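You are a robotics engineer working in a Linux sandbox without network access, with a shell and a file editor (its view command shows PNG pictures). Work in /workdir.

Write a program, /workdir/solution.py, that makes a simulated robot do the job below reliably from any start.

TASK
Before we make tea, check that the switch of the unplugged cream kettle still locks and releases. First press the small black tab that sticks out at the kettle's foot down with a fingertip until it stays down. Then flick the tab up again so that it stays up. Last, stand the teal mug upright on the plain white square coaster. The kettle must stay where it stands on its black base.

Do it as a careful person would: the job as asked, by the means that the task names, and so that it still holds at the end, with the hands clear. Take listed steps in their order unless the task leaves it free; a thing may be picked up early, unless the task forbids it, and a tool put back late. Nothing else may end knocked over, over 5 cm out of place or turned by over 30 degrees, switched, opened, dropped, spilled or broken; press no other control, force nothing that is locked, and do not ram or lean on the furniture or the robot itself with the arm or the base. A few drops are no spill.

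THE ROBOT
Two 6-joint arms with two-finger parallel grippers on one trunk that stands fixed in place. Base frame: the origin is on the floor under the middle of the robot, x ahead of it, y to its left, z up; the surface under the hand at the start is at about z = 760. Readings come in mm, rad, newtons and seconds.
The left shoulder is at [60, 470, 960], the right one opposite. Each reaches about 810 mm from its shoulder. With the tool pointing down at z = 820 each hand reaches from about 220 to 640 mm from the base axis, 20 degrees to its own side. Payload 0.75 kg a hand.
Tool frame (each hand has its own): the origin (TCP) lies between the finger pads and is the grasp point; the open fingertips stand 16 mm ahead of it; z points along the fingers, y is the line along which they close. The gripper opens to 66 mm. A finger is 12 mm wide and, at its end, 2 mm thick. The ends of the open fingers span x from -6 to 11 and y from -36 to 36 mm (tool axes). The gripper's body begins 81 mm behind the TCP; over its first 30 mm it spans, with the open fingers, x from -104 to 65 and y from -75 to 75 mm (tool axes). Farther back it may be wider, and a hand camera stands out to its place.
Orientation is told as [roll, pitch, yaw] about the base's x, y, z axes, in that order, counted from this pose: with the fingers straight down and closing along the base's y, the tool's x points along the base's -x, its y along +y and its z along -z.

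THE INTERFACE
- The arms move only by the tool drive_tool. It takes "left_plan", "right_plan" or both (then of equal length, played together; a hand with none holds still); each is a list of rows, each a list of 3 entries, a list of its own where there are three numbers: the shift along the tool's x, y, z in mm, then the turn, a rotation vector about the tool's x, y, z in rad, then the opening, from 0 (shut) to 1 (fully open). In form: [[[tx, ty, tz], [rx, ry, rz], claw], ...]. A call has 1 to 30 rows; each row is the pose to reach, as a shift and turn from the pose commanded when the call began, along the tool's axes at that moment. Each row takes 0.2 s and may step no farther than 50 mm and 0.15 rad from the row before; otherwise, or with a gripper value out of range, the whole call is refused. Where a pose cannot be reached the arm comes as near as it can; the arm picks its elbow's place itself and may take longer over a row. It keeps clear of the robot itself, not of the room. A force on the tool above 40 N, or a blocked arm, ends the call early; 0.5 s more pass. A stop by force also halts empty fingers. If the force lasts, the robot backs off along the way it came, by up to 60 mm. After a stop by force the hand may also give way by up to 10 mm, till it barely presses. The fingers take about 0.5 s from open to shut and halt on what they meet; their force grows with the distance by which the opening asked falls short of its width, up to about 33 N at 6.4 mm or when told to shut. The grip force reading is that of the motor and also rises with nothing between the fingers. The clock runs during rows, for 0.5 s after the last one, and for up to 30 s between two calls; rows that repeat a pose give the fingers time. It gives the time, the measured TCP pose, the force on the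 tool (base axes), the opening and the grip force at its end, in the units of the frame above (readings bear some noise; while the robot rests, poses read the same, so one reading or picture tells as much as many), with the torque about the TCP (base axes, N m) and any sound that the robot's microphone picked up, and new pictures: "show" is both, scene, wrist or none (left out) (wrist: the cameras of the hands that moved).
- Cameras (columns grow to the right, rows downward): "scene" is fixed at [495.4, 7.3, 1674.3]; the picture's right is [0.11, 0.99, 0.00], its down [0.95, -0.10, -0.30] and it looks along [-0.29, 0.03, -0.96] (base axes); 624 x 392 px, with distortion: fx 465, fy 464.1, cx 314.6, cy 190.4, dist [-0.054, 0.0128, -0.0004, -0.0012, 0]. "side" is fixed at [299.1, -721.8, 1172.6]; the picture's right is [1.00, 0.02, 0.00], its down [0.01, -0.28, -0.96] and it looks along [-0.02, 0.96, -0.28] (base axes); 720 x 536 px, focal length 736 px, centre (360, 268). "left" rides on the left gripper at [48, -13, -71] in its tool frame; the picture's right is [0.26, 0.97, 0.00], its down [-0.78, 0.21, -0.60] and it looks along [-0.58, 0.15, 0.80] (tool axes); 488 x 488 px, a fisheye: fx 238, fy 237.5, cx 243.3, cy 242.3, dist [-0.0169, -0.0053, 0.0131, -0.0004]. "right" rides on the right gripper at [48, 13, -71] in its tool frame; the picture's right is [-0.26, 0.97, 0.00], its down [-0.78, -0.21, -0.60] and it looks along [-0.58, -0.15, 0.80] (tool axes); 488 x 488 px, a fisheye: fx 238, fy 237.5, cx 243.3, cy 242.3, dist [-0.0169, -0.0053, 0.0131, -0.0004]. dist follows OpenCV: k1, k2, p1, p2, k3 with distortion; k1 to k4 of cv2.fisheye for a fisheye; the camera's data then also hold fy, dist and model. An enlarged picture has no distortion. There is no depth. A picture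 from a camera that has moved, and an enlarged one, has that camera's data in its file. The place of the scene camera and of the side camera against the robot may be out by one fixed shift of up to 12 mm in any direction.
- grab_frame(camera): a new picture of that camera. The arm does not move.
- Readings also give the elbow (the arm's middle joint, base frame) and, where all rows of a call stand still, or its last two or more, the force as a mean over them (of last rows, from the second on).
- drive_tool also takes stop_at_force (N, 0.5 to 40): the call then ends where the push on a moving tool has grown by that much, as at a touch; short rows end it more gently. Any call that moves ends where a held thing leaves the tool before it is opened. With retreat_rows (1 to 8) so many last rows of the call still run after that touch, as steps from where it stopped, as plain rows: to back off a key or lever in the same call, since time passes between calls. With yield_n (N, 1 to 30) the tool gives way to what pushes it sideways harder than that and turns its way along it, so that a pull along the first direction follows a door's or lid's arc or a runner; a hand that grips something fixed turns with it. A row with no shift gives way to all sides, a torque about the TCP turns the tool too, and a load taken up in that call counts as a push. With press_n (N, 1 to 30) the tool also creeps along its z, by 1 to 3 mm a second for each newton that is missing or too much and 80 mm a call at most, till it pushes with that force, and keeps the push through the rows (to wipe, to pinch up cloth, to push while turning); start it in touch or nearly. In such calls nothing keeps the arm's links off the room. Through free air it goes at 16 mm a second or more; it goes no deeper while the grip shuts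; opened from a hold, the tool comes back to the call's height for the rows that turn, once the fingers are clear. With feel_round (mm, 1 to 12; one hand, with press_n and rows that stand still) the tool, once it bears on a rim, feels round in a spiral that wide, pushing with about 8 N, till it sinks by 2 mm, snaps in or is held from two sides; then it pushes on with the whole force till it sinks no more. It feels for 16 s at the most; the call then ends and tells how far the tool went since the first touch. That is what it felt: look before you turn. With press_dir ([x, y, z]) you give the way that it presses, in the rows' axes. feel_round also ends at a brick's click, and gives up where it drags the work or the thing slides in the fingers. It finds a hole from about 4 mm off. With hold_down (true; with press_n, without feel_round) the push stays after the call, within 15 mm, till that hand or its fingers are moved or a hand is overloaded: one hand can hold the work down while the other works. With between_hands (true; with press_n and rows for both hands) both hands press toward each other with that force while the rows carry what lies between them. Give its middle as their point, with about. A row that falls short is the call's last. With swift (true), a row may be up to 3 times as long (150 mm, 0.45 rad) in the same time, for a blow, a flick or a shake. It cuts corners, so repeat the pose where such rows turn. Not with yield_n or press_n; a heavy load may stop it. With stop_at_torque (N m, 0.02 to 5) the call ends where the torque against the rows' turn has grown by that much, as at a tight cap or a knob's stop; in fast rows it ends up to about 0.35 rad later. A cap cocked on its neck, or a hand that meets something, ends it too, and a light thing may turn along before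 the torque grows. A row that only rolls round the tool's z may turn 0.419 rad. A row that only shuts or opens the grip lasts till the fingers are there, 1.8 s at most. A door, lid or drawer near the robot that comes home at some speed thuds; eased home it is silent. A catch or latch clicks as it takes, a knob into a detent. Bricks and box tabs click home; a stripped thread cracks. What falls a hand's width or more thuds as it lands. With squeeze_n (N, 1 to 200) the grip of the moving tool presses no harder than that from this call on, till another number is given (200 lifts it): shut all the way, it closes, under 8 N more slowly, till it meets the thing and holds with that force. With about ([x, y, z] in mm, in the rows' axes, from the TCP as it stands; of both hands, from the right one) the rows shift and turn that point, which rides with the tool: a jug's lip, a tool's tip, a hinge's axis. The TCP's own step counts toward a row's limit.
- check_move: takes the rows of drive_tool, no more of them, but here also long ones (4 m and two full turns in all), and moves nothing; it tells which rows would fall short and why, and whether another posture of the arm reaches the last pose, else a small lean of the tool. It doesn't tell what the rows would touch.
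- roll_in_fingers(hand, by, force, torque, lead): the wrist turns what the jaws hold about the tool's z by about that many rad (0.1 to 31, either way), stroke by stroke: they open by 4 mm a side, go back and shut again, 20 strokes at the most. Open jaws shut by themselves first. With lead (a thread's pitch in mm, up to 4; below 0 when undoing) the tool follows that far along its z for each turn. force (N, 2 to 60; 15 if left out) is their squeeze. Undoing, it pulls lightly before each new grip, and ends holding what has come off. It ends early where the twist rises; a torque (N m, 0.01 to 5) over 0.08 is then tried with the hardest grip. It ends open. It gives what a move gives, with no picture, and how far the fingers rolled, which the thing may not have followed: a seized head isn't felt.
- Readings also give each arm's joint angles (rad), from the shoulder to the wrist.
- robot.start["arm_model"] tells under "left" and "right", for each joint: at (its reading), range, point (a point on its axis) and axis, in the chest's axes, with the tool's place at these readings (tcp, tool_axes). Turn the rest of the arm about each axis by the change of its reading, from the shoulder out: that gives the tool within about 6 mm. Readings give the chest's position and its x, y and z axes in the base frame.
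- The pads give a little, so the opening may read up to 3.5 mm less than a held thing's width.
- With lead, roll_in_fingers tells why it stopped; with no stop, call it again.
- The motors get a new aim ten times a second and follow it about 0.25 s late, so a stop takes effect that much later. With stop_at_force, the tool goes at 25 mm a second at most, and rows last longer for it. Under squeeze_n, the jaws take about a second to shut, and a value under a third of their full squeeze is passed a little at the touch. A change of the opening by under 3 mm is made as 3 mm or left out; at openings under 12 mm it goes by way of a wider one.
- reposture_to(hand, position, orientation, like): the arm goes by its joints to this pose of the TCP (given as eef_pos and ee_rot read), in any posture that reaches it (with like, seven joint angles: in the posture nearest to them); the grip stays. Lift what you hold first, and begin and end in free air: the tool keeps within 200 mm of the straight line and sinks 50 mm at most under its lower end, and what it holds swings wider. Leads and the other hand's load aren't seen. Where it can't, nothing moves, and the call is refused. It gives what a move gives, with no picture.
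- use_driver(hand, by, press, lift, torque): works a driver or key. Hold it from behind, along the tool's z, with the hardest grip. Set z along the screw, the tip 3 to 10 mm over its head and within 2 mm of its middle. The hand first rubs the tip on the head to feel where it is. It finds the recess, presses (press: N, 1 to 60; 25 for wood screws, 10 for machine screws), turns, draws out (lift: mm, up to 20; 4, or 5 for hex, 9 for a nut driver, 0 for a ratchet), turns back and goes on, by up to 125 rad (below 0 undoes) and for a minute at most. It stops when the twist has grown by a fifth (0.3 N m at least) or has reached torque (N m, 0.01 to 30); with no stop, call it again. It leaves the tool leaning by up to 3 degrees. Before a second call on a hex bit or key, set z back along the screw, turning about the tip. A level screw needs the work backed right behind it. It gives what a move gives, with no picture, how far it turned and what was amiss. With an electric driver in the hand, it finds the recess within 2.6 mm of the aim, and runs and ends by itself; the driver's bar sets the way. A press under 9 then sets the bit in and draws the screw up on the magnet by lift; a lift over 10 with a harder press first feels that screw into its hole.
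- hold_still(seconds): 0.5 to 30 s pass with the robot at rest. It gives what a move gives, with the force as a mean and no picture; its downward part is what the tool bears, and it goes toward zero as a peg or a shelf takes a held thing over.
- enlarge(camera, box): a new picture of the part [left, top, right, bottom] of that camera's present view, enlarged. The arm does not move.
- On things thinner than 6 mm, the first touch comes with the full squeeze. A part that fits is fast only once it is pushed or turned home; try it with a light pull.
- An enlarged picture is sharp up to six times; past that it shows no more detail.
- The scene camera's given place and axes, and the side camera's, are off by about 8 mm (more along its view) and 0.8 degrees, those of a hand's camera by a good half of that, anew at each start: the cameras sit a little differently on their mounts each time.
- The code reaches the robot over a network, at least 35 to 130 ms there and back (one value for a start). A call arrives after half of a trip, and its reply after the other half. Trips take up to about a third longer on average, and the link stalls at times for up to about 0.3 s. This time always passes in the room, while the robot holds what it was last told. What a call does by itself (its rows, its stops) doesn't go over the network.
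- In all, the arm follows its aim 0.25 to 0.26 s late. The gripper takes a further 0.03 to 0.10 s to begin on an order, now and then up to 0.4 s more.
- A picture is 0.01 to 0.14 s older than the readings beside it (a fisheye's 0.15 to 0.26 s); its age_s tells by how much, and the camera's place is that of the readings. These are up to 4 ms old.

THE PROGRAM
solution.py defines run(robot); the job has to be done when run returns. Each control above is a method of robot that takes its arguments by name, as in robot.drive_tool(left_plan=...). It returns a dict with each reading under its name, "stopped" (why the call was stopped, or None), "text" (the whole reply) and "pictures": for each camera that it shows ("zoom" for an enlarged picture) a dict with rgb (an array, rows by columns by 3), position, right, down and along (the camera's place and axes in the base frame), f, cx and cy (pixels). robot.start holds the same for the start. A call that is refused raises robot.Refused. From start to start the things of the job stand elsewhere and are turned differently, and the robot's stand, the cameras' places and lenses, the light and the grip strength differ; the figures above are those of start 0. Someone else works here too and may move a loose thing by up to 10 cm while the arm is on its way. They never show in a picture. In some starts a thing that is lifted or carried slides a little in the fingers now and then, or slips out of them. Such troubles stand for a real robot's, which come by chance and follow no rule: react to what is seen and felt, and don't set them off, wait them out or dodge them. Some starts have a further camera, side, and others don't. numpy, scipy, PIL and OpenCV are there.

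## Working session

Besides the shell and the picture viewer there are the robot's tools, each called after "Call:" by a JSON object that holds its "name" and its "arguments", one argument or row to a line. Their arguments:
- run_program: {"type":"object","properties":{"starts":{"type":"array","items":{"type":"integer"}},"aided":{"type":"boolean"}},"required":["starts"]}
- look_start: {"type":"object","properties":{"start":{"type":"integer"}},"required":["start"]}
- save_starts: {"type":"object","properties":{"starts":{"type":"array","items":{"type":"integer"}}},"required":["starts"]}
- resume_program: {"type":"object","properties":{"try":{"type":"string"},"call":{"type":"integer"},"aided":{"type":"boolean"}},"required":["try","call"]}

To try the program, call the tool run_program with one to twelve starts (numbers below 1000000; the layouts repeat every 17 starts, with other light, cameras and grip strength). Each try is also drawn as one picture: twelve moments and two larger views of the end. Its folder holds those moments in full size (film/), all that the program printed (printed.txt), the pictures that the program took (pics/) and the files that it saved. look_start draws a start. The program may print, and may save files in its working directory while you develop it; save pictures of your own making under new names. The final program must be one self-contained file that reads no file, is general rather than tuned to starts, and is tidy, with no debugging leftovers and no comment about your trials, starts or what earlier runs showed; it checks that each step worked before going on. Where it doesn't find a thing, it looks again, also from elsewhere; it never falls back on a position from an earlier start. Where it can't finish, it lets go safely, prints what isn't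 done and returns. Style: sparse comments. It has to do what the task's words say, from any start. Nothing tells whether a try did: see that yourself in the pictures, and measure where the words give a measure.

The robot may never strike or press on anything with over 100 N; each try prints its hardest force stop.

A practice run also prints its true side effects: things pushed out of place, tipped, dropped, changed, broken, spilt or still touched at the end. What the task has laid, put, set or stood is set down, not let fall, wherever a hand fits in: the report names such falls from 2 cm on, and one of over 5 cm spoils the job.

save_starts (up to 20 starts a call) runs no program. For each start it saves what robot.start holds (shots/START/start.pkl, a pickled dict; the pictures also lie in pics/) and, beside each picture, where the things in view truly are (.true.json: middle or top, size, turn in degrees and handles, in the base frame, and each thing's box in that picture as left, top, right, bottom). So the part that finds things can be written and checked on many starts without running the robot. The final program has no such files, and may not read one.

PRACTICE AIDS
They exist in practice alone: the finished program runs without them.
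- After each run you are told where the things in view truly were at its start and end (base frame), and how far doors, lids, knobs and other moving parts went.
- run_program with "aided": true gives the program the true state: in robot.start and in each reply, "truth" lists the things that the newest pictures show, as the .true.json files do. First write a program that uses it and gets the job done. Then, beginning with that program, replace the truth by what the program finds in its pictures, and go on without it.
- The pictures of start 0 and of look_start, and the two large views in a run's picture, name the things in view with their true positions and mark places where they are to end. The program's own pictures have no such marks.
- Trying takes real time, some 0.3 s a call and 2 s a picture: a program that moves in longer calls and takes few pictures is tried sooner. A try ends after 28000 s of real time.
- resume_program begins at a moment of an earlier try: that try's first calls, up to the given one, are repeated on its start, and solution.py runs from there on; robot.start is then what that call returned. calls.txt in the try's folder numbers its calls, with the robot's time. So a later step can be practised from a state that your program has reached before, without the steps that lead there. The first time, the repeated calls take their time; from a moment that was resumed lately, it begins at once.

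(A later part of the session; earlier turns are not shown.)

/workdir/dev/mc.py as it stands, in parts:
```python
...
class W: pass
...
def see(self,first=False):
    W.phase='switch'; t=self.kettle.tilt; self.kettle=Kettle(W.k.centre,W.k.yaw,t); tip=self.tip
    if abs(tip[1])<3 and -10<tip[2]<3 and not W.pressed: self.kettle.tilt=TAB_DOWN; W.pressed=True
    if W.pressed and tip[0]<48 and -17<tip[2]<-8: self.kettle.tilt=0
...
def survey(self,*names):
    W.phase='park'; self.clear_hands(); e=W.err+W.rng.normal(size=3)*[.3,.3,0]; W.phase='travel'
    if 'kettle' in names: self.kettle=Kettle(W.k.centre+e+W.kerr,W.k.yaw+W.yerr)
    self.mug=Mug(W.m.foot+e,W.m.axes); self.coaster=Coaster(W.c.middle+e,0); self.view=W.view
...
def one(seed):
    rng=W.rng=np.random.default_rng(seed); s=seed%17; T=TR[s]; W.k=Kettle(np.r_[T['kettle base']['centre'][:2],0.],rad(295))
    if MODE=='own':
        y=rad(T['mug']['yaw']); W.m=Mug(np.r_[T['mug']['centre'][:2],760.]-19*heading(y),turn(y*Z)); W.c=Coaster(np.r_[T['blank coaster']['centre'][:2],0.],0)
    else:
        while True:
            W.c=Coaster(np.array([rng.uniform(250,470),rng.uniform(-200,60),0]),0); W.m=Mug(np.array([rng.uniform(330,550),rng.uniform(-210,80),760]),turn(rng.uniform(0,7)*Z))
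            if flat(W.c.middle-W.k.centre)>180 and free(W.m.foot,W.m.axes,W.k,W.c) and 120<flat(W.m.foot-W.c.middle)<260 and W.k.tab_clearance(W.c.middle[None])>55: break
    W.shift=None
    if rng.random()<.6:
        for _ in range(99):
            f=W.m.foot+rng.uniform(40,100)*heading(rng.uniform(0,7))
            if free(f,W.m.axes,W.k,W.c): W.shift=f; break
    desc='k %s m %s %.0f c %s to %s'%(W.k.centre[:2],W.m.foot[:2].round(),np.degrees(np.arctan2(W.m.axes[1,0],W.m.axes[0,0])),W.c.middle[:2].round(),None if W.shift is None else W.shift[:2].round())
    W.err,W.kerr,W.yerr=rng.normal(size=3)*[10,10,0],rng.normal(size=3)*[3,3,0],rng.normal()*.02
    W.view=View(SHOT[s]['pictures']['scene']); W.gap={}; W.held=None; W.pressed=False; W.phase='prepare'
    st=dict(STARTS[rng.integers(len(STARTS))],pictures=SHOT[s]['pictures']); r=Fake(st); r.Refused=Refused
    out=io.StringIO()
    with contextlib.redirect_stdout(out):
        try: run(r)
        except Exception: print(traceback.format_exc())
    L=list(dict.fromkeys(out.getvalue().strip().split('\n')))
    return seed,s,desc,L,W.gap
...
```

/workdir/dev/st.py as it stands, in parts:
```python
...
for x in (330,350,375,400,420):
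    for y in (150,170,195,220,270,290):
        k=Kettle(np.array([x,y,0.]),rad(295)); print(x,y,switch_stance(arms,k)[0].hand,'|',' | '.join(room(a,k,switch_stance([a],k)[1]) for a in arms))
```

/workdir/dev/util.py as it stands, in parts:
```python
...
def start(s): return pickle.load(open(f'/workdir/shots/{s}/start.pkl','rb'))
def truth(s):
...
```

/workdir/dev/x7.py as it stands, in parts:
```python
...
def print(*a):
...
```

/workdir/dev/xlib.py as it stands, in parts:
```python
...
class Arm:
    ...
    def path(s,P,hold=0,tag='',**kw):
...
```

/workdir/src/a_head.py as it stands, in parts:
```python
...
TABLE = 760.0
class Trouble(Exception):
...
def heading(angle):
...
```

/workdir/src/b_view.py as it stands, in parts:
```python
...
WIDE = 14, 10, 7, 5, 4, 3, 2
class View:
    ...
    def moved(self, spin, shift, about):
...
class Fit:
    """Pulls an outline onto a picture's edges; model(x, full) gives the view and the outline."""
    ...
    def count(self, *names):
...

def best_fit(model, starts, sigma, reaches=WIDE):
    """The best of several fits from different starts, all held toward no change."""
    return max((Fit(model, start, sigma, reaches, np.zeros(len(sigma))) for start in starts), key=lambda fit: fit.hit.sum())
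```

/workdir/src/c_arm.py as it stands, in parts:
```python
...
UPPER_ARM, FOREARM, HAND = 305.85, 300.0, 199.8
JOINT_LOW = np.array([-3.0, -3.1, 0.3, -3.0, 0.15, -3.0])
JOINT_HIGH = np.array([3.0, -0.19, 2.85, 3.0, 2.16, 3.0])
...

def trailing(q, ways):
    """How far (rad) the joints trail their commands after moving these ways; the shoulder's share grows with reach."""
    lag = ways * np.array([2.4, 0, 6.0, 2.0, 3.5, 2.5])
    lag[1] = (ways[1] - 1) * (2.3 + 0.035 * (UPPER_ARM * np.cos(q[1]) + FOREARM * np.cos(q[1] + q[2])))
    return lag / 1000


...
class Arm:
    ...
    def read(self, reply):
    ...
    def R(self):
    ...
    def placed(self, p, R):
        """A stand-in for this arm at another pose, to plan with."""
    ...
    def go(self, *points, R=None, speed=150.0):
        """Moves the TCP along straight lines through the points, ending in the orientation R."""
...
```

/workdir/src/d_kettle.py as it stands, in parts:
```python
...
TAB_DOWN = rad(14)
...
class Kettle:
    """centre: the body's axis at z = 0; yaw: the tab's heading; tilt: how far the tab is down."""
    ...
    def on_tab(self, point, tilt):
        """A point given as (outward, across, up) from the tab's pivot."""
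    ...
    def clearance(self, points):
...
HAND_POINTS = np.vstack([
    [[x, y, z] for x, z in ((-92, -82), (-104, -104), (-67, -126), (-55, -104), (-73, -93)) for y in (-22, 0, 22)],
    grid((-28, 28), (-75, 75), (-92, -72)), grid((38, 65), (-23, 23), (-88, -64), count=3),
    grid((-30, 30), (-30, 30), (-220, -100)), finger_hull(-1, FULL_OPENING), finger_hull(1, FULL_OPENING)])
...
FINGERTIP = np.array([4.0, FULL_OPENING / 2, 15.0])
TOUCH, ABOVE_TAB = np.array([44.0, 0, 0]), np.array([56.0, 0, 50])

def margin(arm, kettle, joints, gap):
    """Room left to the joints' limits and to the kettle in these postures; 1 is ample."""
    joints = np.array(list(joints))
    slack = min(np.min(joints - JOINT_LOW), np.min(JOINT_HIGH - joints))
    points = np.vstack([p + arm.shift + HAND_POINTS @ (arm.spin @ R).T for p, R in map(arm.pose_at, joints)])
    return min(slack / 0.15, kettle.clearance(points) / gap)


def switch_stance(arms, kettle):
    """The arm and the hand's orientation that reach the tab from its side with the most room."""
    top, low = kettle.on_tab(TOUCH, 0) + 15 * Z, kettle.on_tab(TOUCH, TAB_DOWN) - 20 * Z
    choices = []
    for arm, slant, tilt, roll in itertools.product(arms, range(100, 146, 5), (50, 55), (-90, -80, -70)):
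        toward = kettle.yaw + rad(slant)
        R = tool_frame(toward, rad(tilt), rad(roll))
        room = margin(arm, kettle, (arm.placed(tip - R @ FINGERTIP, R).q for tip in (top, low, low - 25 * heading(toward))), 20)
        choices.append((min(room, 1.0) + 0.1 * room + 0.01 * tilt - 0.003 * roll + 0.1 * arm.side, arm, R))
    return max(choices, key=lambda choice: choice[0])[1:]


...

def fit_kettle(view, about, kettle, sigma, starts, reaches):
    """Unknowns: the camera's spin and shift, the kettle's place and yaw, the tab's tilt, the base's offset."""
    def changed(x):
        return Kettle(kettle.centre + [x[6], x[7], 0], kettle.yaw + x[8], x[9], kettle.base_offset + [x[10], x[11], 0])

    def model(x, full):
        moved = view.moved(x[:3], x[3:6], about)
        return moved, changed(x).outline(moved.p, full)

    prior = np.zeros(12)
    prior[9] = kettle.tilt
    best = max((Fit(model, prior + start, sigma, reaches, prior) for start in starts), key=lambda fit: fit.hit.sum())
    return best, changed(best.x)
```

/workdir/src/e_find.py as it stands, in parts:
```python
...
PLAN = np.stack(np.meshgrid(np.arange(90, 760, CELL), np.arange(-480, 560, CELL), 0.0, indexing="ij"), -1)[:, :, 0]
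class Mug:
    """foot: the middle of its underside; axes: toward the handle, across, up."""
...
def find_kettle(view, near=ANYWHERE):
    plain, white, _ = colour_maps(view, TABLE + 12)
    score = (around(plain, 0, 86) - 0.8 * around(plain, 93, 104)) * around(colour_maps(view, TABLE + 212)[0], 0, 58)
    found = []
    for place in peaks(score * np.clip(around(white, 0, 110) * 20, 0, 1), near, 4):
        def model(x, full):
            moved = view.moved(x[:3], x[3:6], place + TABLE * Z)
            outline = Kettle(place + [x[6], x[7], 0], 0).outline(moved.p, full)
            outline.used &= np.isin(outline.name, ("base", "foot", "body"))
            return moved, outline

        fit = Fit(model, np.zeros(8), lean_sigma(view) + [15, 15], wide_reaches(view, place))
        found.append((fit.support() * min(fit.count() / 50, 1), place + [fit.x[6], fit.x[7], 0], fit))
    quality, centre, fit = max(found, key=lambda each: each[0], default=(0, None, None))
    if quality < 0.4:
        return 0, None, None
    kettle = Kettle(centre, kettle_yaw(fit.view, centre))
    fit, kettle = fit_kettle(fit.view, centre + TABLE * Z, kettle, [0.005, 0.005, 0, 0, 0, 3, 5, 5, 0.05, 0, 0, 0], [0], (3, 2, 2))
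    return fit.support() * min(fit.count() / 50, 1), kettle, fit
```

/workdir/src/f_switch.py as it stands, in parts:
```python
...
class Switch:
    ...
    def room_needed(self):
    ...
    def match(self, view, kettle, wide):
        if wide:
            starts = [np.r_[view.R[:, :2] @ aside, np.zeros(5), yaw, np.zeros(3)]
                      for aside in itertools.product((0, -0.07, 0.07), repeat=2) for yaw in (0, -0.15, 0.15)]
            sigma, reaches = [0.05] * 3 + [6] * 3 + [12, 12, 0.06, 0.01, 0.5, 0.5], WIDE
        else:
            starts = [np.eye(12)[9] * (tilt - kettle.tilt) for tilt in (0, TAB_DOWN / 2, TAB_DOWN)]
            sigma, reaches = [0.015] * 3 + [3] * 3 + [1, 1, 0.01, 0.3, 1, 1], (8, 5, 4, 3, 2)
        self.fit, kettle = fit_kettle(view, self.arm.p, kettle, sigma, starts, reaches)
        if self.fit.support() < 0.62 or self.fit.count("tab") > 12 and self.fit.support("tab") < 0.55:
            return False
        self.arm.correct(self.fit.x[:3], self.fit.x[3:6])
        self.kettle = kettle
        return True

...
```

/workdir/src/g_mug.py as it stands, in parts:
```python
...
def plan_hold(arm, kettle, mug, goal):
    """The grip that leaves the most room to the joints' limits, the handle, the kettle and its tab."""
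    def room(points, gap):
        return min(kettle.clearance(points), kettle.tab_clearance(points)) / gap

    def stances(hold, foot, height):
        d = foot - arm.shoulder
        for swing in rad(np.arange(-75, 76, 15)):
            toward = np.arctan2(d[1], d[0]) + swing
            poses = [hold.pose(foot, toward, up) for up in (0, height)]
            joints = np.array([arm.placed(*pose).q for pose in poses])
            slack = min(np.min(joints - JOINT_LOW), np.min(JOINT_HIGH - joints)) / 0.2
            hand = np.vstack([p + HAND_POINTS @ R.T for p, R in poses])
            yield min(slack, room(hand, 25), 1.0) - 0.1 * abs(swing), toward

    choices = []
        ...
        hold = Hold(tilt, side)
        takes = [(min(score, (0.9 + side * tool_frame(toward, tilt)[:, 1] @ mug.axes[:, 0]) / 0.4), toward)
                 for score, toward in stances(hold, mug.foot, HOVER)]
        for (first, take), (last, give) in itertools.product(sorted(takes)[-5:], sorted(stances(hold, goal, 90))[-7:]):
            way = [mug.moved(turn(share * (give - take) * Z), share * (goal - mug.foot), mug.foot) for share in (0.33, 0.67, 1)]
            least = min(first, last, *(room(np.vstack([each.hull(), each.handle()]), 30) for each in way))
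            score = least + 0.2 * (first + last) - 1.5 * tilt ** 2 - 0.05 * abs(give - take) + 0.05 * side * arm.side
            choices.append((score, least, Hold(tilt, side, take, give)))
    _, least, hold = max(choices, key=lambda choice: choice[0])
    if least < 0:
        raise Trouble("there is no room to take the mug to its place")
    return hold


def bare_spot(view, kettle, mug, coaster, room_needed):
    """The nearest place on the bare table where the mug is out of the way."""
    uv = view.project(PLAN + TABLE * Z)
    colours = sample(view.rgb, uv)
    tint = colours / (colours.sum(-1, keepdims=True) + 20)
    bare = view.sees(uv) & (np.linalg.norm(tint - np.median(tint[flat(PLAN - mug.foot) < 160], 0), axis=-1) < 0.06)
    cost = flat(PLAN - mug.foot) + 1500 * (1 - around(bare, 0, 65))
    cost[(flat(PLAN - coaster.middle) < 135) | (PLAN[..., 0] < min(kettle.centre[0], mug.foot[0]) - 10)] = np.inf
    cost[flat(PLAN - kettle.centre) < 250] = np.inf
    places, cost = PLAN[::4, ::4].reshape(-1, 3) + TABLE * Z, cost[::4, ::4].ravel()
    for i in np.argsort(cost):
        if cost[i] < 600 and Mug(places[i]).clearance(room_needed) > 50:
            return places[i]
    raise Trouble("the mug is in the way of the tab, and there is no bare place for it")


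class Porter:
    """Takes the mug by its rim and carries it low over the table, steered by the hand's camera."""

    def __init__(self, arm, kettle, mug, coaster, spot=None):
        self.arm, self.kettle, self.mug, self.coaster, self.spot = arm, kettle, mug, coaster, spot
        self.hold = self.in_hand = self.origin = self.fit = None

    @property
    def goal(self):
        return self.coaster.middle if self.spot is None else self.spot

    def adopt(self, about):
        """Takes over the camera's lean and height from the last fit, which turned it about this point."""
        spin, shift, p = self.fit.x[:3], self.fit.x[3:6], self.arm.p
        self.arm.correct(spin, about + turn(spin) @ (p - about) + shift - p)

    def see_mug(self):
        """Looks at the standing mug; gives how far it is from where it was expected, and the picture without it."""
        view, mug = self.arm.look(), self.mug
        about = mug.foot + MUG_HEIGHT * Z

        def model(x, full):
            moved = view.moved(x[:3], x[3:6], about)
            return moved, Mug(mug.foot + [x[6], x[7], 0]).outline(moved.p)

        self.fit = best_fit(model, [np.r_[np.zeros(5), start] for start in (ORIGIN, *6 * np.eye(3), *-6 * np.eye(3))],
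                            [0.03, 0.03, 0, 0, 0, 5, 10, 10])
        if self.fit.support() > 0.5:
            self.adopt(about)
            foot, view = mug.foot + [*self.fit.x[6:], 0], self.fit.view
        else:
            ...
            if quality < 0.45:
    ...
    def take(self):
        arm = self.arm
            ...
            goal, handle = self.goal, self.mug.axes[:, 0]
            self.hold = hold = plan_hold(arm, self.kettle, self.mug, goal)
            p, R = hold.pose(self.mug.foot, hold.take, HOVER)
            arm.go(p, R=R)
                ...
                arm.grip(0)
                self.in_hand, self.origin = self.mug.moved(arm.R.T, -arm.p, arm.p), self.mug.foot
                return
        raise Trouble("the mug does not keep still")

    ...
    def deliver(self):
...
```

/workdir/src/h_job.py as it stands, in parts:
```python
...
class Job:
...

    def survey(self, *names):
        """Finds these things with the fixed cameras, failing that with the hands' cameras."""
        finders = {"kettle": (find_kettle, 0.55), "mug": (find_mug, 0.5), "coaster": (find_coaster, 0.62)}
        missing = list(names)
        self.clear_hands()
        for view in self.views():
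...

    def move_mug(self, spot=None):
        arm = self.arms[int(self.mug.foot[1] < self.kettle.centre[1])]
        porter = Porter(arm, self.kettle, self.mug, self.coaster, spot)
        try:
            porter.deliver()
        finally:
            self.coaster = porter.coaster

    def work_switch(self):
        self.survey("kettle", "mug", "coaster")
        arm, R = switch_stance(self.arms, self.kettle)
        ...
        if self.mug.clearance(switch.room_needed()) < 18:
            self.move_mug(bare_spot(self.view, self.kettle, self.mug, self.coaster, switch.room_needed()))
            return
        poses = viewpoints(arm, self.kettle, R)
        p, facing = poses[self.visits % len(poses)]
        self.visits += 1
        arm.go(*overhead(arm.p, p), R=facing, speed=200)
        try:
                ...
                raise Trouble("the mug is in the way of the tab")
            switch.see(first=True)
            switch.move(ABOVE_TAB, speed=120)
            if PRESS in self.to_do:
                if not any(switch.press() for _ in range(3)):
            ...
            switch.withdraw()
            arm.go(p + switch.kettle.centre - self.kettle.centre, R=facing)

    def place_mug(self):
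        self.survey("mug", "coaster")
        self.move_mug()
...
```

```bash
cd /workdir && python - <<'EOF'
def sub(path, old, new):
    s = open(path).read()
    assert s.count(old) == 1, (path, old, s.count(old))
    open(path, 'w').write(s.replace(old, new))
sub('src/b_view.py', '''def best_fit(model, starts, sigma, reaches=WIDE):
    """The best of several fits from different starts, all held toward no change."""
    return max((Fit(model, start, sigma, reaches, np.zeros(len(sigma))) for start in starts), key=lambda fit: fit.hit.sum())
''', '''def best_fit(model, starts, sigma, reaches=WIDE, prior=0.0):
    """The best of several fits that begin at these offsets from the prior."""
    prior = np.zeros(len(sigma)) + prior
    return max((Fit(model, prior + start, sigma, reaches, prior) for start in starts), key=lambda fit: fit.hit.sum())
''')
sub('src/d_kettle.py', '''def fit_kettle(view, about, kettle, sigma, starts, reaches):
''', '''def fit_kettle(view, about, kettle, starts, sigma, reaches, prior=0.0):
''')
sub('src/d_kettle.py', '''        return Kettle(kettle.centre + [x[6], x[7], 0], kettle.yaw + x[8], x[9], kettle.base_offset + [x[10], x[11], 0])
''', '''        return Kettle(kettle.centre + [*x[6:8], 0], kettle.yaw + x[8], kettle.tilt + x[9], kettle.base_offset + [*x[10:], 0])
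''')
sub('src/d_kettle.py', '''    prior = np.zeros(12)
    prior[9] = kettle.tilt
    best = max((Fit(model, prior + start, sigma, reaches, prior) for start in starts), key=lambda fit: fit.hit.sum())
    return best, changed(best.x)
''', '''    fit = best_fit(model, starts, sigma, reaches, prior)
    return fit, changed(fit.x)
''')
sub('src/e_find.py', '''    fit, kettle = fit_kettle(fit.view, centre + TABLE * Z, kettle, [0.005, 0.005, 0, 0, 0, 3, 5, 5, 0.05, 0, 0, 0], [0], (3, 2, 2))
''', '''    sigma = [0.005, 0.005, 0, 0, 0, 3, 5, 5, 0.05, 0, 0, 0]
    fit, kettle = fit_kettle(fit.view, centre + TABLE * Z, kettle, [0], sigma, (3, 2, 2))
''')
sub('src/f_switch.py', '''        if wide:
            starts = [np.r_[view.R[:, :2] @ aside, np.zeros(5), yaw, np.zeros(3)]
                      for aside in itertools.product((0, -0.07, 0.07), repeat=2) for yaw in (0, -0.15, 0.15)]
            sigma, reaches = [0.05] * 3 + [6] * 3 + [12, 12, 0.06, 0.01, 0.5, 0.5], WIDE
        else:
            starts = [np.eye(12)[9] * (tilt - kettle.tilt) for tilt in (0, TAB_DOWN / 2, TAB_DOWN)]
            sigma, reaches = [0.015] * 3 + [3] * 3 + [1, 1, 0.01, 0.3, 1, 1], (8, 5, 4, 3, 2)
        self.fit, kettle = fit_kettle(view, self.arm.p, kettle, sigma, starts, reaches)
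''', '''        prior = 0.0
        if wide:
            starts = [np.r_[view.R[:, :2] @ aside, np.zeros(5), yaw, np.zeros(3)]
                      for aside in itertools.product((0, -0.07, 0.07), repeat=2) for yaw in (0, -0.15, 0.15)]
            sigma = [0.05] * 3 + [6] * 3 + [12, 12, 0.06, 0, 0, 0]
            prior = fit_kettle(view, self.arm.p, kettle, starts, sigma, WIDE)[0].x
        starts = [np.eye(12)[9] * (tilt - kettle.tilt) for tilt in (0, TAB_DOWN / 2, TAB_DOWN)]
        sigma = [0.015] * 3 + [3] * 3 + [1, 1, 0.01, 0.3, 1, 1]
        self.fit, kettle = fit_kettle(view, self.arm.p, kettle, starts, sigma, (8, 5, 4, 3, 2), prior)
''')

sub('src/d_kettle.py', '''def margin(arm, kettle, joints, gap):
    """Room left to the joints' limits and to the kettle in these postures; 1 is ample."""
    joints = np.array(list(joints))
    slack = min(np.min(joints - JOINT_LOW), np.min(JOINT_HIGH - joints))
    points = np.vstack([p + arm.shift + HAND_POINTS @ (arm.spin @ R).T for p, R in map(arm.pose_at, joints)])
    return min(slack / 0.15, kettle.clearance(points) / gap)
''', '''def margin(arm, kettle, joints, gap):
    """Room left to the joints' limits and to the kettle in these postures; 1 is ample."""
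    joints = list(joints)
    points = np.vstack([p + arm.shift + HAND_POINTS @ (arm.spin @ R).T for p, R in map(arm.pose_at, joints)])
    return min(slack(joints) / 0.15, kettle.clearance(points) / gap)
''')
sub('src/d_kettle.py', '''    top, low = kettle.on_tab(TOUCH, 0) + 15 * Z, kettle.on_tab(TOUCH, TAB_DOWN) - 20 * Z
''', '''    top, low = kettle.on_tab(TOUCH, 0) + 15 * Z, kettle.on_tab(TOUCH, TAB_DOWN) - 20 * Z
    doubts = [tip + 18 * way for tip in (kettle.on_tab(ABOVE_TAB, 0), low) for way in (X, -X, Y, -Y)]
''')
sub('src/d_kettle.py', '''        room = margin(arm, kettle, (arm.placed(tip - R @ FINGERTIP, R).q for tip in (top, low, low - 25 * heading(toward))), 20)
''', '''        joints = [arm.placed(tip - R @ FINGERTIP, R).q for tip in (top, low, low - 25 * heading(toward), *doubts)]
        room = min(margin(arm, kettle, joints[:3], 20), (slack(joints) + 0.05) / 0.15)
''')
sub('src/c_arm.py', '''def trailing(q, ways):''', '''def slack(joints):
    return min(np.min(joints - JOINT_LOW), np.min(JOINT_HIGH - joints))


def trailing(q, ways):''')
sub('src/g_mug.py', '''            joints = np.array([arm.placed(*pose).q for pose in poses])
            slack = min(np.min(joints - JOINT_LOW), np.min(JOINT_HIGH - joints)) / 0.2
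            hand = np.vstack([p + HAND_POINTS @ R.T for p, R in poses])
            yield min(slack, room(hand, 25), 1.0) - 0.1 * abs(swing), toward
''', '''            joints = [arm.placed(*pose).q for pose in poses]
            hand = np.vstack([p + HAND_POINTS @ R.T for p, R in poses])
            yield min(slack(joints) / 0.2, room(hand, 25), 1.0) - 0.1 * abs(swing), toward
''')

sub('src/h_job.py', '''    def survey(self, *names):
        """Finds these things with the fixed cameras, failing that with the hands' cameras."""
''', '''    def survey(self):
        """Finds the things with the fixed cameras, failing that with the hands' cameras."""
''')
sub('src/h_job.py', '''        missing = list(names)
''', '''        missing = ["mug", "coaster"] if self.kettle else list(finders)
''')
sub('src/h_job.py', '''self.survey("kettle", "mug", "coaster")''', 'self.survey()')
sub('src/h_job.py', '''self.survey("mug", "coaster")''', 'self.survey()')
sub('src/h_job.py', '''        self.visits += 1
''', '''        self.kettle, self.visits = None, self.visits + 1
''')
sub('src/h_job.py', '''            switch.see(first=True)
''', '''            switch.see(first=True)
            self.kettle = switch.kettle
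''')
sub('src/h_job.py', '''            arm.go(p + switch.kettle.centre - self.kettle.centre, R=facing)
''', '''            arm.go(p + arm.shift, R=arm.spin @ facing)
''')
sub('dev/mc.py', "if 'kettle' in names:", "if self.kettle is None:")
sub('dev/mc.py', "self.kettle=Kettle(W.k.centre,W.k.yaw,t); tip=self.tip", "self.kettle=Kettle(W.k.centre,W.k.yaw,t); tip=self.tip")
EOF
python dev/st.py | cut -c1-16 | tr '\n' ' '; echo; time OMP_NUM_THREADS=1 timeout 500 python dev/mc.py any 0 300
```

```text
330 150 right |  330 170 left | 0 330 195 left | 0 330 220 left | 1 330 270 left | 1 330 290 left | 1 350 150 right |  350 170 left | 0 350 195 left | 0 350 220 left | 0 350 270 left | 1 350 290 left | 1 375 150 right |  375 170 right |  375 195 left | 0 375 220 left | 0 375 270 left | 1 375 290 left | 1 400 150 right |  400 170 right |  400 195 right |  400 220 left | 0 400 270 left | 1 400 290 left | 1 420 150 right |  420 170 right |  420 195 right |  420 220 left | 0 420 270 left | 1 420 290 left | 1 
9 L9 k [350. 220.] m [463.  15.] -73 c [ 441. -125.] to None ['there is no room to take the mug to its place', 'not done: press the tab down; flick the tab up; stand the mu'] {}
17 L0 k [350. 270.] m [464.   4.] 6 c [335. -89.] to [528.  46.] ['there is no room to take the mug to its place', 'not done: stand the mug on the coaster'] {}
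35 L1 k [400. 220.] m [536.  65.] 39 c [324. -81.] to [603.  70.] ['there is no room to take the mug to its place', 'not done: press the tab down; flick the tab up; stand the mu'] {}
39 L5 k [400. 220.] m [380.  63.] -93 c [ 424. -161.] to None ['there is no room to take the mug to its place', 'not done: press the tab down; flick the tab up; stand the mu'] {}
56 L5 k [400. 220.] m [546.   0.] -142 c [ 410. -196.] to [484.  45.] ['there is no room to take the mug to its place', 'not done: press the tab down; flick the tab up; stand the mu'] {}
74 L6 k [350. 270.] m [512. -31.] 125 c [ 362. -142.] to [607. -11.] ['there is no room to take the mug to its place', 'not done: stand the mug on the coaster'] {}
78 L10 k [350. 220.] m [487.  -4.] -12 c [ 437. -135.] to [554.  64.] ['there is no room to take the mug to its place', 'not done: stand the mug on the coaster'] {}
80 L12 k [400. 220.] m [338. -38.] -125 c [ 412. -195.] to [389. -97.] ['the mug is in the way of the tab, and there is no bare place', 'not done: press the tab down; flick the tab up; stand the mu'] {}
81 L13 k [400. 170.] m [531. -33.] 178 c [ 346. -145.] to [583.  10.] ['there is no room to take the mug to its place', 'not done: press the tab down; flick the tab up; stand the mu'] {}
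92 L7 k [400. 220.] m [331. -25.] 17 c [ 439. -191.] to [281. -42.] ['the mug is in the way of the tab, and there is no bare place', 'not done: press the tab down; flick the tab up; stand the mu'] {}
97 L12 k [400. 220.] m [420.  34.] 23 c [ 457. -156.] to None ['there is no room to take the mug to its place', 'not done: press the tab down; flick the tab up; stand the mu'] {}
103 L1 k [400. 220.] m [370.  39.] -16 c [ 319. -142.] to [365. -18.] ['there is no room to take the mug to its place', 'not done: press the tab down; flick the tab up; stand the mu'] {}
111 L9 k [350. 220.] m [441. -19.] -52 c [ 284. -156.] to [518.  23.] ['there is no room to take the mug to its place', 'not done: press the tab down; flick the tab up; stand the mu'] {}
124 L5 k [400. 220.] m [543.   7.] -97 c [423.   4.] to None ['there is no room to take the mug to its place', 'not done: press the tab down; flick the tab up; stand the mu'] {}
126 L7 k [400. 220.] m [353. -71.] 72 c [ 422. -173.] to [407. -45.] ['there is no room to take the mug to its place', 'done'] {}
127 L8 k [350. 170.] m [452.  15.] -29 c [ 312. -165.] to [371.   4.] ['done'] {'mug-tab': (4, 'porter')}
132 L13 k [400. 170.] m [537.  71.] 117 c [384. -60.] to None ['there is no room to take the mug to its place', 'not done: press the tab down; flick the tab up; stand the mu'] {}
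133 L14 k [350. 170.] m [528.  63.] 25 c [ 413. -157.] to None ['there is no room to take the mug to its place', 'not done: stand the mug on the coaster'] {}
135 L16 k [350. 270.] m [528.  76.] 90 c [ 371. -127.] to [440.  41.] ['there is no room to take the mug to its place', 'not done: stand the mug on the coaster'] {}
148 L12 k [400. 220.] m [535. -70.] 109 c [ 324. -182.] to [614. -10.] ['there is no room to take the mug to its place', 'not done: stand the mug on the coaster'] {}
158 L5 k [400. 220.] m [549.  68.] -96 c [444.  -6.] to None ['there is no room to take the mug to its place', 'not done: press the tab down; flick the tab up; stand the mu'] {}
165 L12 k [400. 220.] m [500.  63.] -16 c [352. -50.] to [538.  90.] ['there is no room to take the mug to its place', 'not done: press the tab down; flick the tab up; stand the mu'] {}
176 L6 k [350. 270.] m [535.  42.] -30 c [ 450. -161.] to [561. 127.] ['there is no room to take the mug to its place', 'not done: stand the mug on the coaster'] {}
183 L13 k [400. 170.] m [536.  60.] -2 c [ 453. -110.] to [497.  11.] ['there is no room to take the mug to its place', 'not done: press the tab down; flick the tab up; stand the mu'] {}
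196 L9 k [350. 220.] m [490.  59.] 45 c [444. -92.] to [531.  79.] ['there is no room to take the mug to its place', 'not done: press the tab down; flick the tab up; stand the mu'] {}
197 L10 k [350. 220.] m [520.  36.] 17 c [311.  29.] to [519. -64.] ['there is no room to take the mug to its place', 'not done: stand the mug on the coaster'] {}
203 L16 k [350. 270.] m [336.  -1.] -85 c [461. -73.] to None ['the mug is in the way of the tab, and there is no bare place', 'not done: press the tab down; flick the tab up; stand the mu'] {}
215 L11 k [400. 220.] m [549.  37.] -150 c [ 450. -188.] to [508. -16.] ['there is no room to take the mug to its place', 'not done: press the tab down; flick the tab up; stand the mu'] {}
219 L15 k [350. 270.] m [509.  76.] 90 c [ 401. -124.] to None ['there is no room to take the mug to its place', 'not done: press the tab down; flick the tab up; stand the mu'] {}
220 L16 k [350. 270.] m [527.  56.] 132 c [ 446. -153.] to None ['there is no room to take the mug to its place', 'not done: stand the mug on the coaster'] {}
222 L1 k [400. 220.] m [489.  41.] -1 c [333. -17.] to [541.  77.] ['there is no room to take the mug to its place', 'not done: press the tab down; flick the tab up; stand the mu'] {}
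226 L5 k [400. 220.] m [539.  31.] -115 c [398. -18.] to [603.  53.] ['there is no room to take the mug to its place', 'not done: press the tab down; flick the tab up; stand the mu'] {}
237 L16 k [350. 270.] m [376.  19.] -29 c [ 355. -178.] to [372.  62.] ['there is no room to take the mug to its place', 'not done: press the tab down; flick the tab up; stand the mu'] {}
240 L2 k [400. 270.] m [533.  -8.] -172 c [ 453. -124.] to [611.   2.] ['there is no room to take the mug to its place', 'not done: stand the mug on the coaster'] {}
243 L5 k [400. 220.] m [512.  58.] 116 c [354.  28.] to [549.   6.] ['there is no room to take the mug to its place', 'not done: press the tab down; flick the tab up; stand the mu'] {}
246 L8 k [350. 170.] m [502.  -1.] -52 c [ 306. -117.] to [582.  42.] ['there is no room to take the mug to its place', 'not done: stand the mug on the coaster'] {}
257 L2 k [400. 270.] m [471.  68.] 19 c [326.  58.] to [535.  88.] ['there is no room to take the mug to its place', 'not done: press the tab down; flick the tab up; stand the mu'] {}
284 L12 k [400. 220.] m [522.  61.] -175 c [429. -39.] to [580.  62.] ['there is no room to take the mug to its place', 'not done: press the tab down; flick the tab up; stand the mu'] {}
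288 L16 k [350. 270.] m [532.  44.] 73 c [ 411. -105.] to [505. 101.] ['there is no room to take the mug to its place', 'not done: stand the mug on the coaster'] {}
298 L9 k [350. 220.] m [399. -29.] 26 c [ 384. -185.] to [381. -68.] ['there is no room to take the mug to its place', 'not done: press the tab down; flick the tab up; stand the mu'] {}
failed 38 of 300 {'hand-kettle': (9, 'switch'), 'arm-kettle': (24, 'switch'), 'hand-tab': (16, 'porter'), 'hand-mug': (26, 'switch'), 'hand-table': (57, 'porter'), 'mug-kettle': (22, 'porter'), 'mug-tab': (4, 'porter')}
real	5m13.876s
user	10m17.483s
sys	0m1.544s
```

```bash
cd /workdir && python - <<'EOF'
import glob,re,numpy as np
for f in sorted(glob.glob('runs/01[0-5]*/notes.txt')):
    last=None; seq=[]
    for l in open(f):
        w=l.split()
        if len(w)<2: continue
        if w[1]=='survey':
            v=[float(x) for x in re.findall(r'-?\d+\.?\d*',l.split('survey')[1])]; p=np.array(v[4:6]); tag='S'
        elif w[1]=='mug':
            if 'EXC' in l: continue
            v=[float(x) for x in re.findall(r'-?\d+\.?\d*',l.split('foot')[1])]; p=np.array(v[:2]); tag='d'+l.split('depth ')[1].split()[0]
        elif w[1] in('held','set'): last=None; continue
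        else: continue
        if last is not None and np.linalg.norm(p-last)>32: print(f.split('/')[1],int(f.split('start')[1].split('/')[0])%17,w[0],tag,last,'->',p,(p-last).round(),round(np.linalg.norm(p-last)))
        last=p
EOF
python - <<'EOF'
import sys; sys.path.insert(0,'/workdir/dev')
from util import *
for s in range(17):
    T=truth(s); y=np.radians(T['mug']['yaw']); print(s,T['kettle base']['centre'][:2],(np.array(T['mug']['centre'][:2])-19*np.array([np.cos(y),np.sin(y)])).round(),T['mug']['yaw'],T['blank coaster']['centre'][:2])
print(start(0)['arm_model']['right']['range'])
EOF
```

```text
010_start13 13 15 d-30 [466.9 -71.1] -> [467.6 -16.5] [ 1. 55.] 55
011_start18 1 58 d-112 [493.5 -81.3] -> [461.3 -97.6] [-32. -16.] 36
011_start25 8 105 d-110 [ 354.4 -203.7] -> [ 310.6 -249. ] [-44. -45.] 63
011_start26 9 65 d-32 [ 456.  -176.9] -> [ 503.4 -133.7] [47. 43.] 64
012_start102 0 62 d-67 [ 404.1 -122.4] -> [455.6 -98.8] [52. 24.] 57
012_start105 3 62 d-31 [ 458.7 -127.4] -> [ 458.9 -188. ] [  0. -61.] 61
012_start108 6 99 d-62 [454.1 -71.1] -> [410.8 -62.3] [-43.   9.] 44
012_start109 7 62 d-31 [ 381.2 -165.4] -> [ 384.5 -110.5] [ 3. 55.] 55
012_start114 12 71 S [ 365.6 -166.4] -> [ 436.4 -134.1] [71. 32.] 78
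012_start115 13 15 d-39 [464.2 -74.7] -> [ 459.1 -139.4] [ -5. -65.] 65
013_start118 16 64 d-109 [332.9 -90.2] -> [ 364.1 -107.1] [ 31. -17.] 35
013_start132 13 15 d-29 [465.5 -72. ] -> [449.6  -8.4] [-16.  64.] 66
014_start150 14 67 S [ 429.3 -161.7] -> [ 468.5 -181.3] [ 39. -20.] 44
015_start153 0 82 d-30 [ 403.4 -121.8] -> [ 331.8 -114.2] [-72.   8.] 72
015_start160 7 69 d-31 [ 380.8 -165. ] -> [ 364.  -221.7] [-17. -57.] 59
015_start166 13 28 d-31 [466.3 -71.7] -> [ 453.1 -127.6] [-13. -56.] 57
0 [350.0, 270.0] [ 405. -123.] -41.0 [292.0, 1.0]
1 [400.0, 220.0] [468. -92.] -73.0 [305.0, -26.0]
2 [400.0, 270.0] [486. -90.] -17.0 [338.0, -41.0]
3 [400.0, 270.0] [ 456. -127.] 177.0 [421.0, 2.0]
4 [350.0, 270.0] [ 401. -137.] 41.0 [268.0, -67.0]
5 [400.0, 220.0] [ 546. -141.] -130.0 [426.0, -13.0]
6 [350.0, 270.0] [387.  58.] -1.0 [256.0, 40.0]
7 [400.0, 220.0] [ 371. -160.] -13.0 [460.0, 37.0]
8 [350.0, 170.0] [364. -57.] -48.0 [255.0, -12.0]
9 [350.0, 220.0] [ 463. -178.] -143.0 [404.0, 12.0]
10 [350.0, 220.0] [ 378. -142.] -166.0 [288.0, -38.0]
11 [400.0, 220.0] [ 403. -146.] -91.0 [409.0, -23.0]
12 [400.0, 220.0] [ 373. -160.] -113.0 [392.0, -11.0]
13 [400.0, 170.0] [462. -74.] -104.0 [331.0, -184.0]
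14 [350.0, 170.0] [ 429. -155.] -50.0 [270.0, -26.0]
15 [350.0, 270.0] [ 495. -100.] 162.0 [270.0, -14.0]
16 [350.0, 270.0] [366. -99.] -145.0 [359.0, 42.0]
[[-3.05433, 3.05433], [-1.81514, 1.22173], [0.0, 0.0], [0.03491, 3.10669], [-3.05433, 3.05433], [-1.8326, 2.19911], [-3.05433, 3.05433]]
```

```bash
cd /workdir && python - <<'EOF'
def sub(path, old, new):
    s = open(path).read()
    assert s.count(old) == 1, (path, old, s.count(old))
    open(path, 'w').write(s.replace(old, new))
sub('src/g_mug.py', '''    """The grip that leaves the most room to the joints' limits, the handle, the kettle and its tab."""
''', '''    """The most room (1 is ample) to the joints' limits, the handle and the kettle, and the grip that leaves it."""
''')
sub('src/g_mug.py', '''    _, least, hold = max(choices, key=lambda choice: choice[0])
    if least < 0:
        raise Trouble("there is no room to take the mug to its place")
    return hold
''', '''    return max(choices, key=lambda choice: (choice[1] > 0, choice[0]))[1:]
''')
sub('src/g_mug.py', '''def bare_spot(view, kettle, mug, coaster, room_needed):
    """The nearest place on the bare table where the mug is out of the way."""
''', '''def bare_spots(view, kettle, mug, coaster):
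    """Places on the bare table that are clear of the kettle and the coaster, the nearest first."""
''')
sub('src/g_mug.py', '''    places, cost = PLAN[::4, ::4].reshape(-1, 3) + TABLE * Z, cost[::4, ::4].ravel()
    for i in np.argsort(cost):
        if cost[i] < 600 and Mug(places[i]).clearance(room_needed) > 50:
            return places[i]
    raise Trouble("the mug is in the way of the tab, and there is no bare place for it")
''', '''    places, cost = PLAN[::6, ::6].reshape(-1, 3) + TABLE * Z, cost[::6, ::6].ravel()
    return [places[i] for i in np.argsort(cost) if cost[i] < 600]
''')
sub('src/g_mug.py', '''            self.hold = hold = plan_hold(arm, self.kettle, self.mug, goal)
''', '''            room, hold = plan_hold(arm, self.kettle, self.mug, goal)
            if room < 0:
                raise Trouble("there is no room to take the mug to its place")
''')
sub('src/g_mug.py', '''                self.in_hand, self.origin = self.mug.moved(arm.R.T, -arm.p, arm.p), self.mug.foot
''', '''                self.hold, self.in_hand, self.origin = hold, self.mug.moved(arm.R.T, -arm.p, arm.p), self.mug.foot
''')
sub('src/h_job.py', '''    def move_mug(self, spot=None):
        arm = self.arms[int(self.mug.foot[1] < self.kettle.centre[1])]
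        porter = Porter(arm, self.kettle, self.mug, self.coaster, spot)
        try:
            porter.deliver()
        finally:
            self.coaster = porter.coaster
''', '''    @property
    def carrier(self):
        return self.arms[int(self.mug.foot[1] < self.kettle.centre[1])]

    def move_mug(self, spot=None):
        porter = Porter(self.carrier, self.kettle, self.mug, self.coaster, spot)
        try:
            porter.deliver()
        finally:
            self.coaster = porter.coaster

    def set_mug_aside(self, room_needed):
        spots = bare_spots(self.view, self.kettle, self.mug, self.coaster)
        spots = [spot for spot in spots if Mug(spot).clearance(room_needed) > 50]
        for needed, spot in itertools.product((0.4, 0.05), spots[:30]):
            if plan_hold(self.carrier, self.kettle, self.mug, spot)[0] > needed:
                return self.move_mug(spot)
        raise Trouble("the mug is in the way of the tab and cannot be set aside")
''')
sub('src/h_job.py', '''            self.move_mug(bare_spot(self.view, self.kettle, self.mug, self.coaster, switch.room_needed()))
            return
''', '''            return self.set_mug_aside(switch.room_needed())
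''')
sub('dev/mc.py', "if rng.random()<.6:", "if rng.random()<.9:")
EOF
(OMP_NUM_THREADS=1 python dev/mc.py own 0 850 > dev/mc_own.txt 2>&1; echo finished) 
```

```text
Still running in the background as job /tmp/bash_jobs.1000/5a9cfe6884b0 (pid 4482).
```

```bash
cd /workdir && cut -c1-230 dev/mc_own.txt
```

```text
65 L14 k [350. 170.] m [ 429. -155.] -50 c [270. -26.] to [ 367. -120.] ['the right arm does not reach [387.  24. 820.]', 'done'] {}
108 L6 k [350. 270.] m [387.  58.] -1 c [256.  40.] to [440. 116.] ['there is no room to take the mug to its place', 'the mug is in the way of the tab and cannot be set aside', 'not done: press the tab down; flick the tab up; stan
431 L6 k [350. 270.] m [387.  58.] -1 c [256.  40.] to [438. 111.] ['there is no room to take the mug to its place', 'done'] {}
550 L6 k [350. 270.] m [387.  58.] -1 c [256.  40.] to [467. 108.] ['there is no room to take the mug to its place', 'the right arm does not reach [434. 123. 921.]', 'not done: press the tab down; flick the tab up; stand the mu'] 
839 L6 k [350. 270.] m [387.  58.] -1 c [256.  40.] to [452. 101.] ['there is no room to take the mug to its place', 'done'] {}
failed 2 of 850 {'hand-kettle': (9, 'switch'), 'arm-kettle': (23, 'switch'), 'hand-tab': (21, 'porter'), 'hand-mug': (48, 'switch'), 'hand-table': (57, 'porter'), 'mug-kettle': (32, 'porter'), 'mug-tab': (6, 'porter')}
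```

```bash
cd /workdir && sed -i 's/JOINT_LOW = np.array(\[-3.0, -3.1, 0.3, -3.0, 0.15, -3.0\])/JOINT_LOW = np.array([-3.0, -3.1, 0.3, -3.0, 0.25, -3.0])/' src/c_arm.py && grep -n JOINT_LOW\ = src/c_arm.py && sed -i 's/for y in (150,170,195,220,270,290)/for y in (150,170,195,220)/' dev/st.py && python dev/st.py
```

```text
4:JOINT_LOW = np.array([-3.0, -3.1, 0.3, -3.0, 0.25, -3.0])
330 150 left | 0.38 (j1 0.09; above j1 0.21) slant 105 tilt 55 | 0.38 (j4 0.10; above j4 0.08) slant 105 tilt 55
330 170 left | 0.70 (j1 0.10; above j1 0.24) slant 110 tilt 55 | 0.38 (j4 0.11; above j4 0.10) slant 105 tilt 55
330 195 left | 0.86 (j1 0.14; above j1 0.28) slant 115 tilt 55 | 0.58 (j5 0.09; above j4 0.20) slant 145 tilt 50
330 220 left | 1.07 (j1 0.16; above j5 0.29) slant 120 tilt 55 | 0.71 (j4 0.11; above j4 0.22) slant 145 tilt 50
350 150 left | 0.36 (j1 0.05; above j1 0.17) slant 105 tilt 55 | 0.38 (j4 0.07; above j4 0.05) slant 105 tilt 55
350 170 left | 0.49 (j1 0.07; above j1 0.20) slant 110 tilt 55 | 0.38 (j4 0.08; above j4 0.08) slant 105 tilt 55
350 195 left | 0.80 (j1 0.17; above j1 0.30) slant 110 tilt 55 | 0.97 (j4 0.15; above j4 0.25) slant 145 tilt 50
350 220 left | 0.97 (j1 0.18; above j5 0.23) slant 115 tilt 55 | 0.97 (j4 0.14; above j4 0.27) slant 145 tilt 50
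375 150 right | -0.07 (j1 0.09; above j5 0.17) slant 100 tilt 55 | 0.22 (j4 0.03; above j4 0.02) slant 105 tilt 55
375 170 right | 0.38 (j1 0.10; above j1 0.21) slant 105 tilt 55 | 0.77 (j5 0.11; above j4 0.29) slant 145 tilt 50
375 195 left | 0.80 (j1 0.13; above j1 0.25) slant 110 tilt 55 | 1.15 (j4 0.19; above j4 0.30) slant 145 tilt 50
375 220 left | 0.94 (j1 0.14; above j5 0.17) slant 115 tilt 55 | 0.88 (j1 0.13; above j1 0.30) slant 145 tilt 50
400 150 right | -0.07 (j1 0.04; above j5 0.09) slant 100 tilt 55 | 0.70 (j5 0.11; above j4 0.34) slant 145 tilt 50
400 170 right | 0.33 (j1 0.05; above j1 0.15) slant 105 tilt 55 | 1.15 (j5 0.21; above j4 0.35) slant 145 tilt 50
400 195 right | 0.56 (j1 0.08; above j1 0.20) slant 110 tilt 55 | 0.98 (j4 0.15; above j4 0.28) slant 140 tilt 50
400 220 left | 0.80 (j1 0.17; above j5 0.29) slant 110 tilt 55 | 0.79 (j1 0.12; above j4 0.22) slant 140 tilt 55
420 150 right | -0.08 (j1 -0.01; above j5 0.02) slant 100 tilt 55 | 1.26 (j4 0.19; above j4 0.30) slant 140 tilt 50
420 170 right | -0.07 (j1 0.08; above j5 0.11) slant 100 tilt 55 | 1.24 (j4 0.19; above j4 0.31) slant 140 tilt 50
420 195 right | 0.38 (j1 0.11; above j5 0.18) slant 105 tilt 55 | 0.88 (j5 0.13; above j4 0.25) slant 140 tilt 55
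420 220 left | 0.80 (j1 0.14; above j5 0.24) slant 110 tilt 55 | 0.38 (j4 0.06; above j4 0.15) slant 105 tilt 55
```

```bash
cd /workdir && OMP_NUM_THREADS=1 timeout 560 python dev/tfirst.py 3 '013_|014_' | cut -c1-110; OMP_NUM_THREADS=1 timeout 300 python dev/mc.py own 1000 1170 | cut -c1-230
```

```text
013_start111 0.88/0.80 0.88/0.80 0.88/0.80 5.0s [   7.65 -164.92  146.44]
013_start112 0.88/0.82 0.88/0.82 0.88/0.82 5.9s [  53.66 -178.6   141.44]
013_start113 0.88/0.82 0.88/0.82 0.90/0.82 5.7s [  76.59 -152.07  156.9 ]
013_start116 0.92/0.86 0.94/0.86 0.92/0.86 5.6s [  48.86 -160.97  175.85]
013_start117 0.92/0.83 0.92/0.84 0.91/0.83 6.1s [  34.03 -183.04  175.13]
013_start118 0.95/0.90 0.96/0.90 0.96/0.90 11.6s [  49.01 -163.87  173.37]
013_start126 0.90/0.87 0.91/0.87 0.90/0.87 5.5s [  66.08 -127.36  154.54]
013_start131 0.89/0.85 0.88/0.85 0.89/0.85 6.2s [  15.62 -176.93  171.99]
013_start132 0.88/0.99 0.87/0.99 0.87/0.99 5.1s [103.85 -19.01 141.56]
013_start133 0.92/1.00 0.94/1.00 0.92/1.00 5.6s [ 97.33 -77.73 144.04]
013_start134 0.93/0.89 0.93/0.89 0.92/0.89 5.2s [  33.92 -190.36  175.66]
013_start135 0.95/0.96 0.95/0.96 0.97/0.98 6.5s [  73.59 -167.15  141.56]
014_start126 0.92/0.87 0.92/0.87 0.91/0.87 5.5s [  65.65 -125.71  154.29]
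014_start140 0.95/0.91 0.94/0.91 0.95/0.91 5.7s [   7.9  -179.24  168.9 ]
014_start141 0.91/0.87 0.92/0.87 0.91/0.87 3.8s [  22.38 -178.86  164.96]
014_start142 0.93/0.87 0.93/0.87 0.93/0.87 3.7s [  15.51 -186.48  166.13]
014_start145 0.92/0.87 0.92/0.87 0.92/0.87 5.8s [  12.6  -152.22  144.79]
014_start146 0.90/0.82 0.90/0.82 0.91/0.82 4.5s [  28.6  -182.48  143.4 ]
014_start148 0.89/0.81 0.88/0.81 0.88/0.81 4.8s [  24.93 -183.24  171.37]
014_start150 0.93/0.99 0.26/0.68FAIL 0.91/0.99 3.5s [ 92.82 -89.22 145.4 ]
1043 L6 k [350. 270.] m [387.  58.] -1 c [256.  40.] to [473. 107.] ['there is no room to take the mug to its place', 'the mug is in the way of the tab and cannot be set aside', 'not done: press the tab down; flick the tab up; sta
1169 L13 k [400. 170.] m [462. -74.] -104 c [ 331. -184.] to [558. -51.] ['the mug is in the way of the tab and cannot be set aside', 'not done: press the tab down; flick the tab up; stand the mu'] {}
failed 2 of 170 {'hand-kettle': (9, 'switch'), 'arm-kettle': (22, 'switch'), 'hand-tab': (22, 'porter'), 'hand-mug': (52, 'switch'), 'hand-table': (57, 'porter'), 'mug-kettle': (51, 'porter'), 'mug-tab': (14, 'porter')}
```

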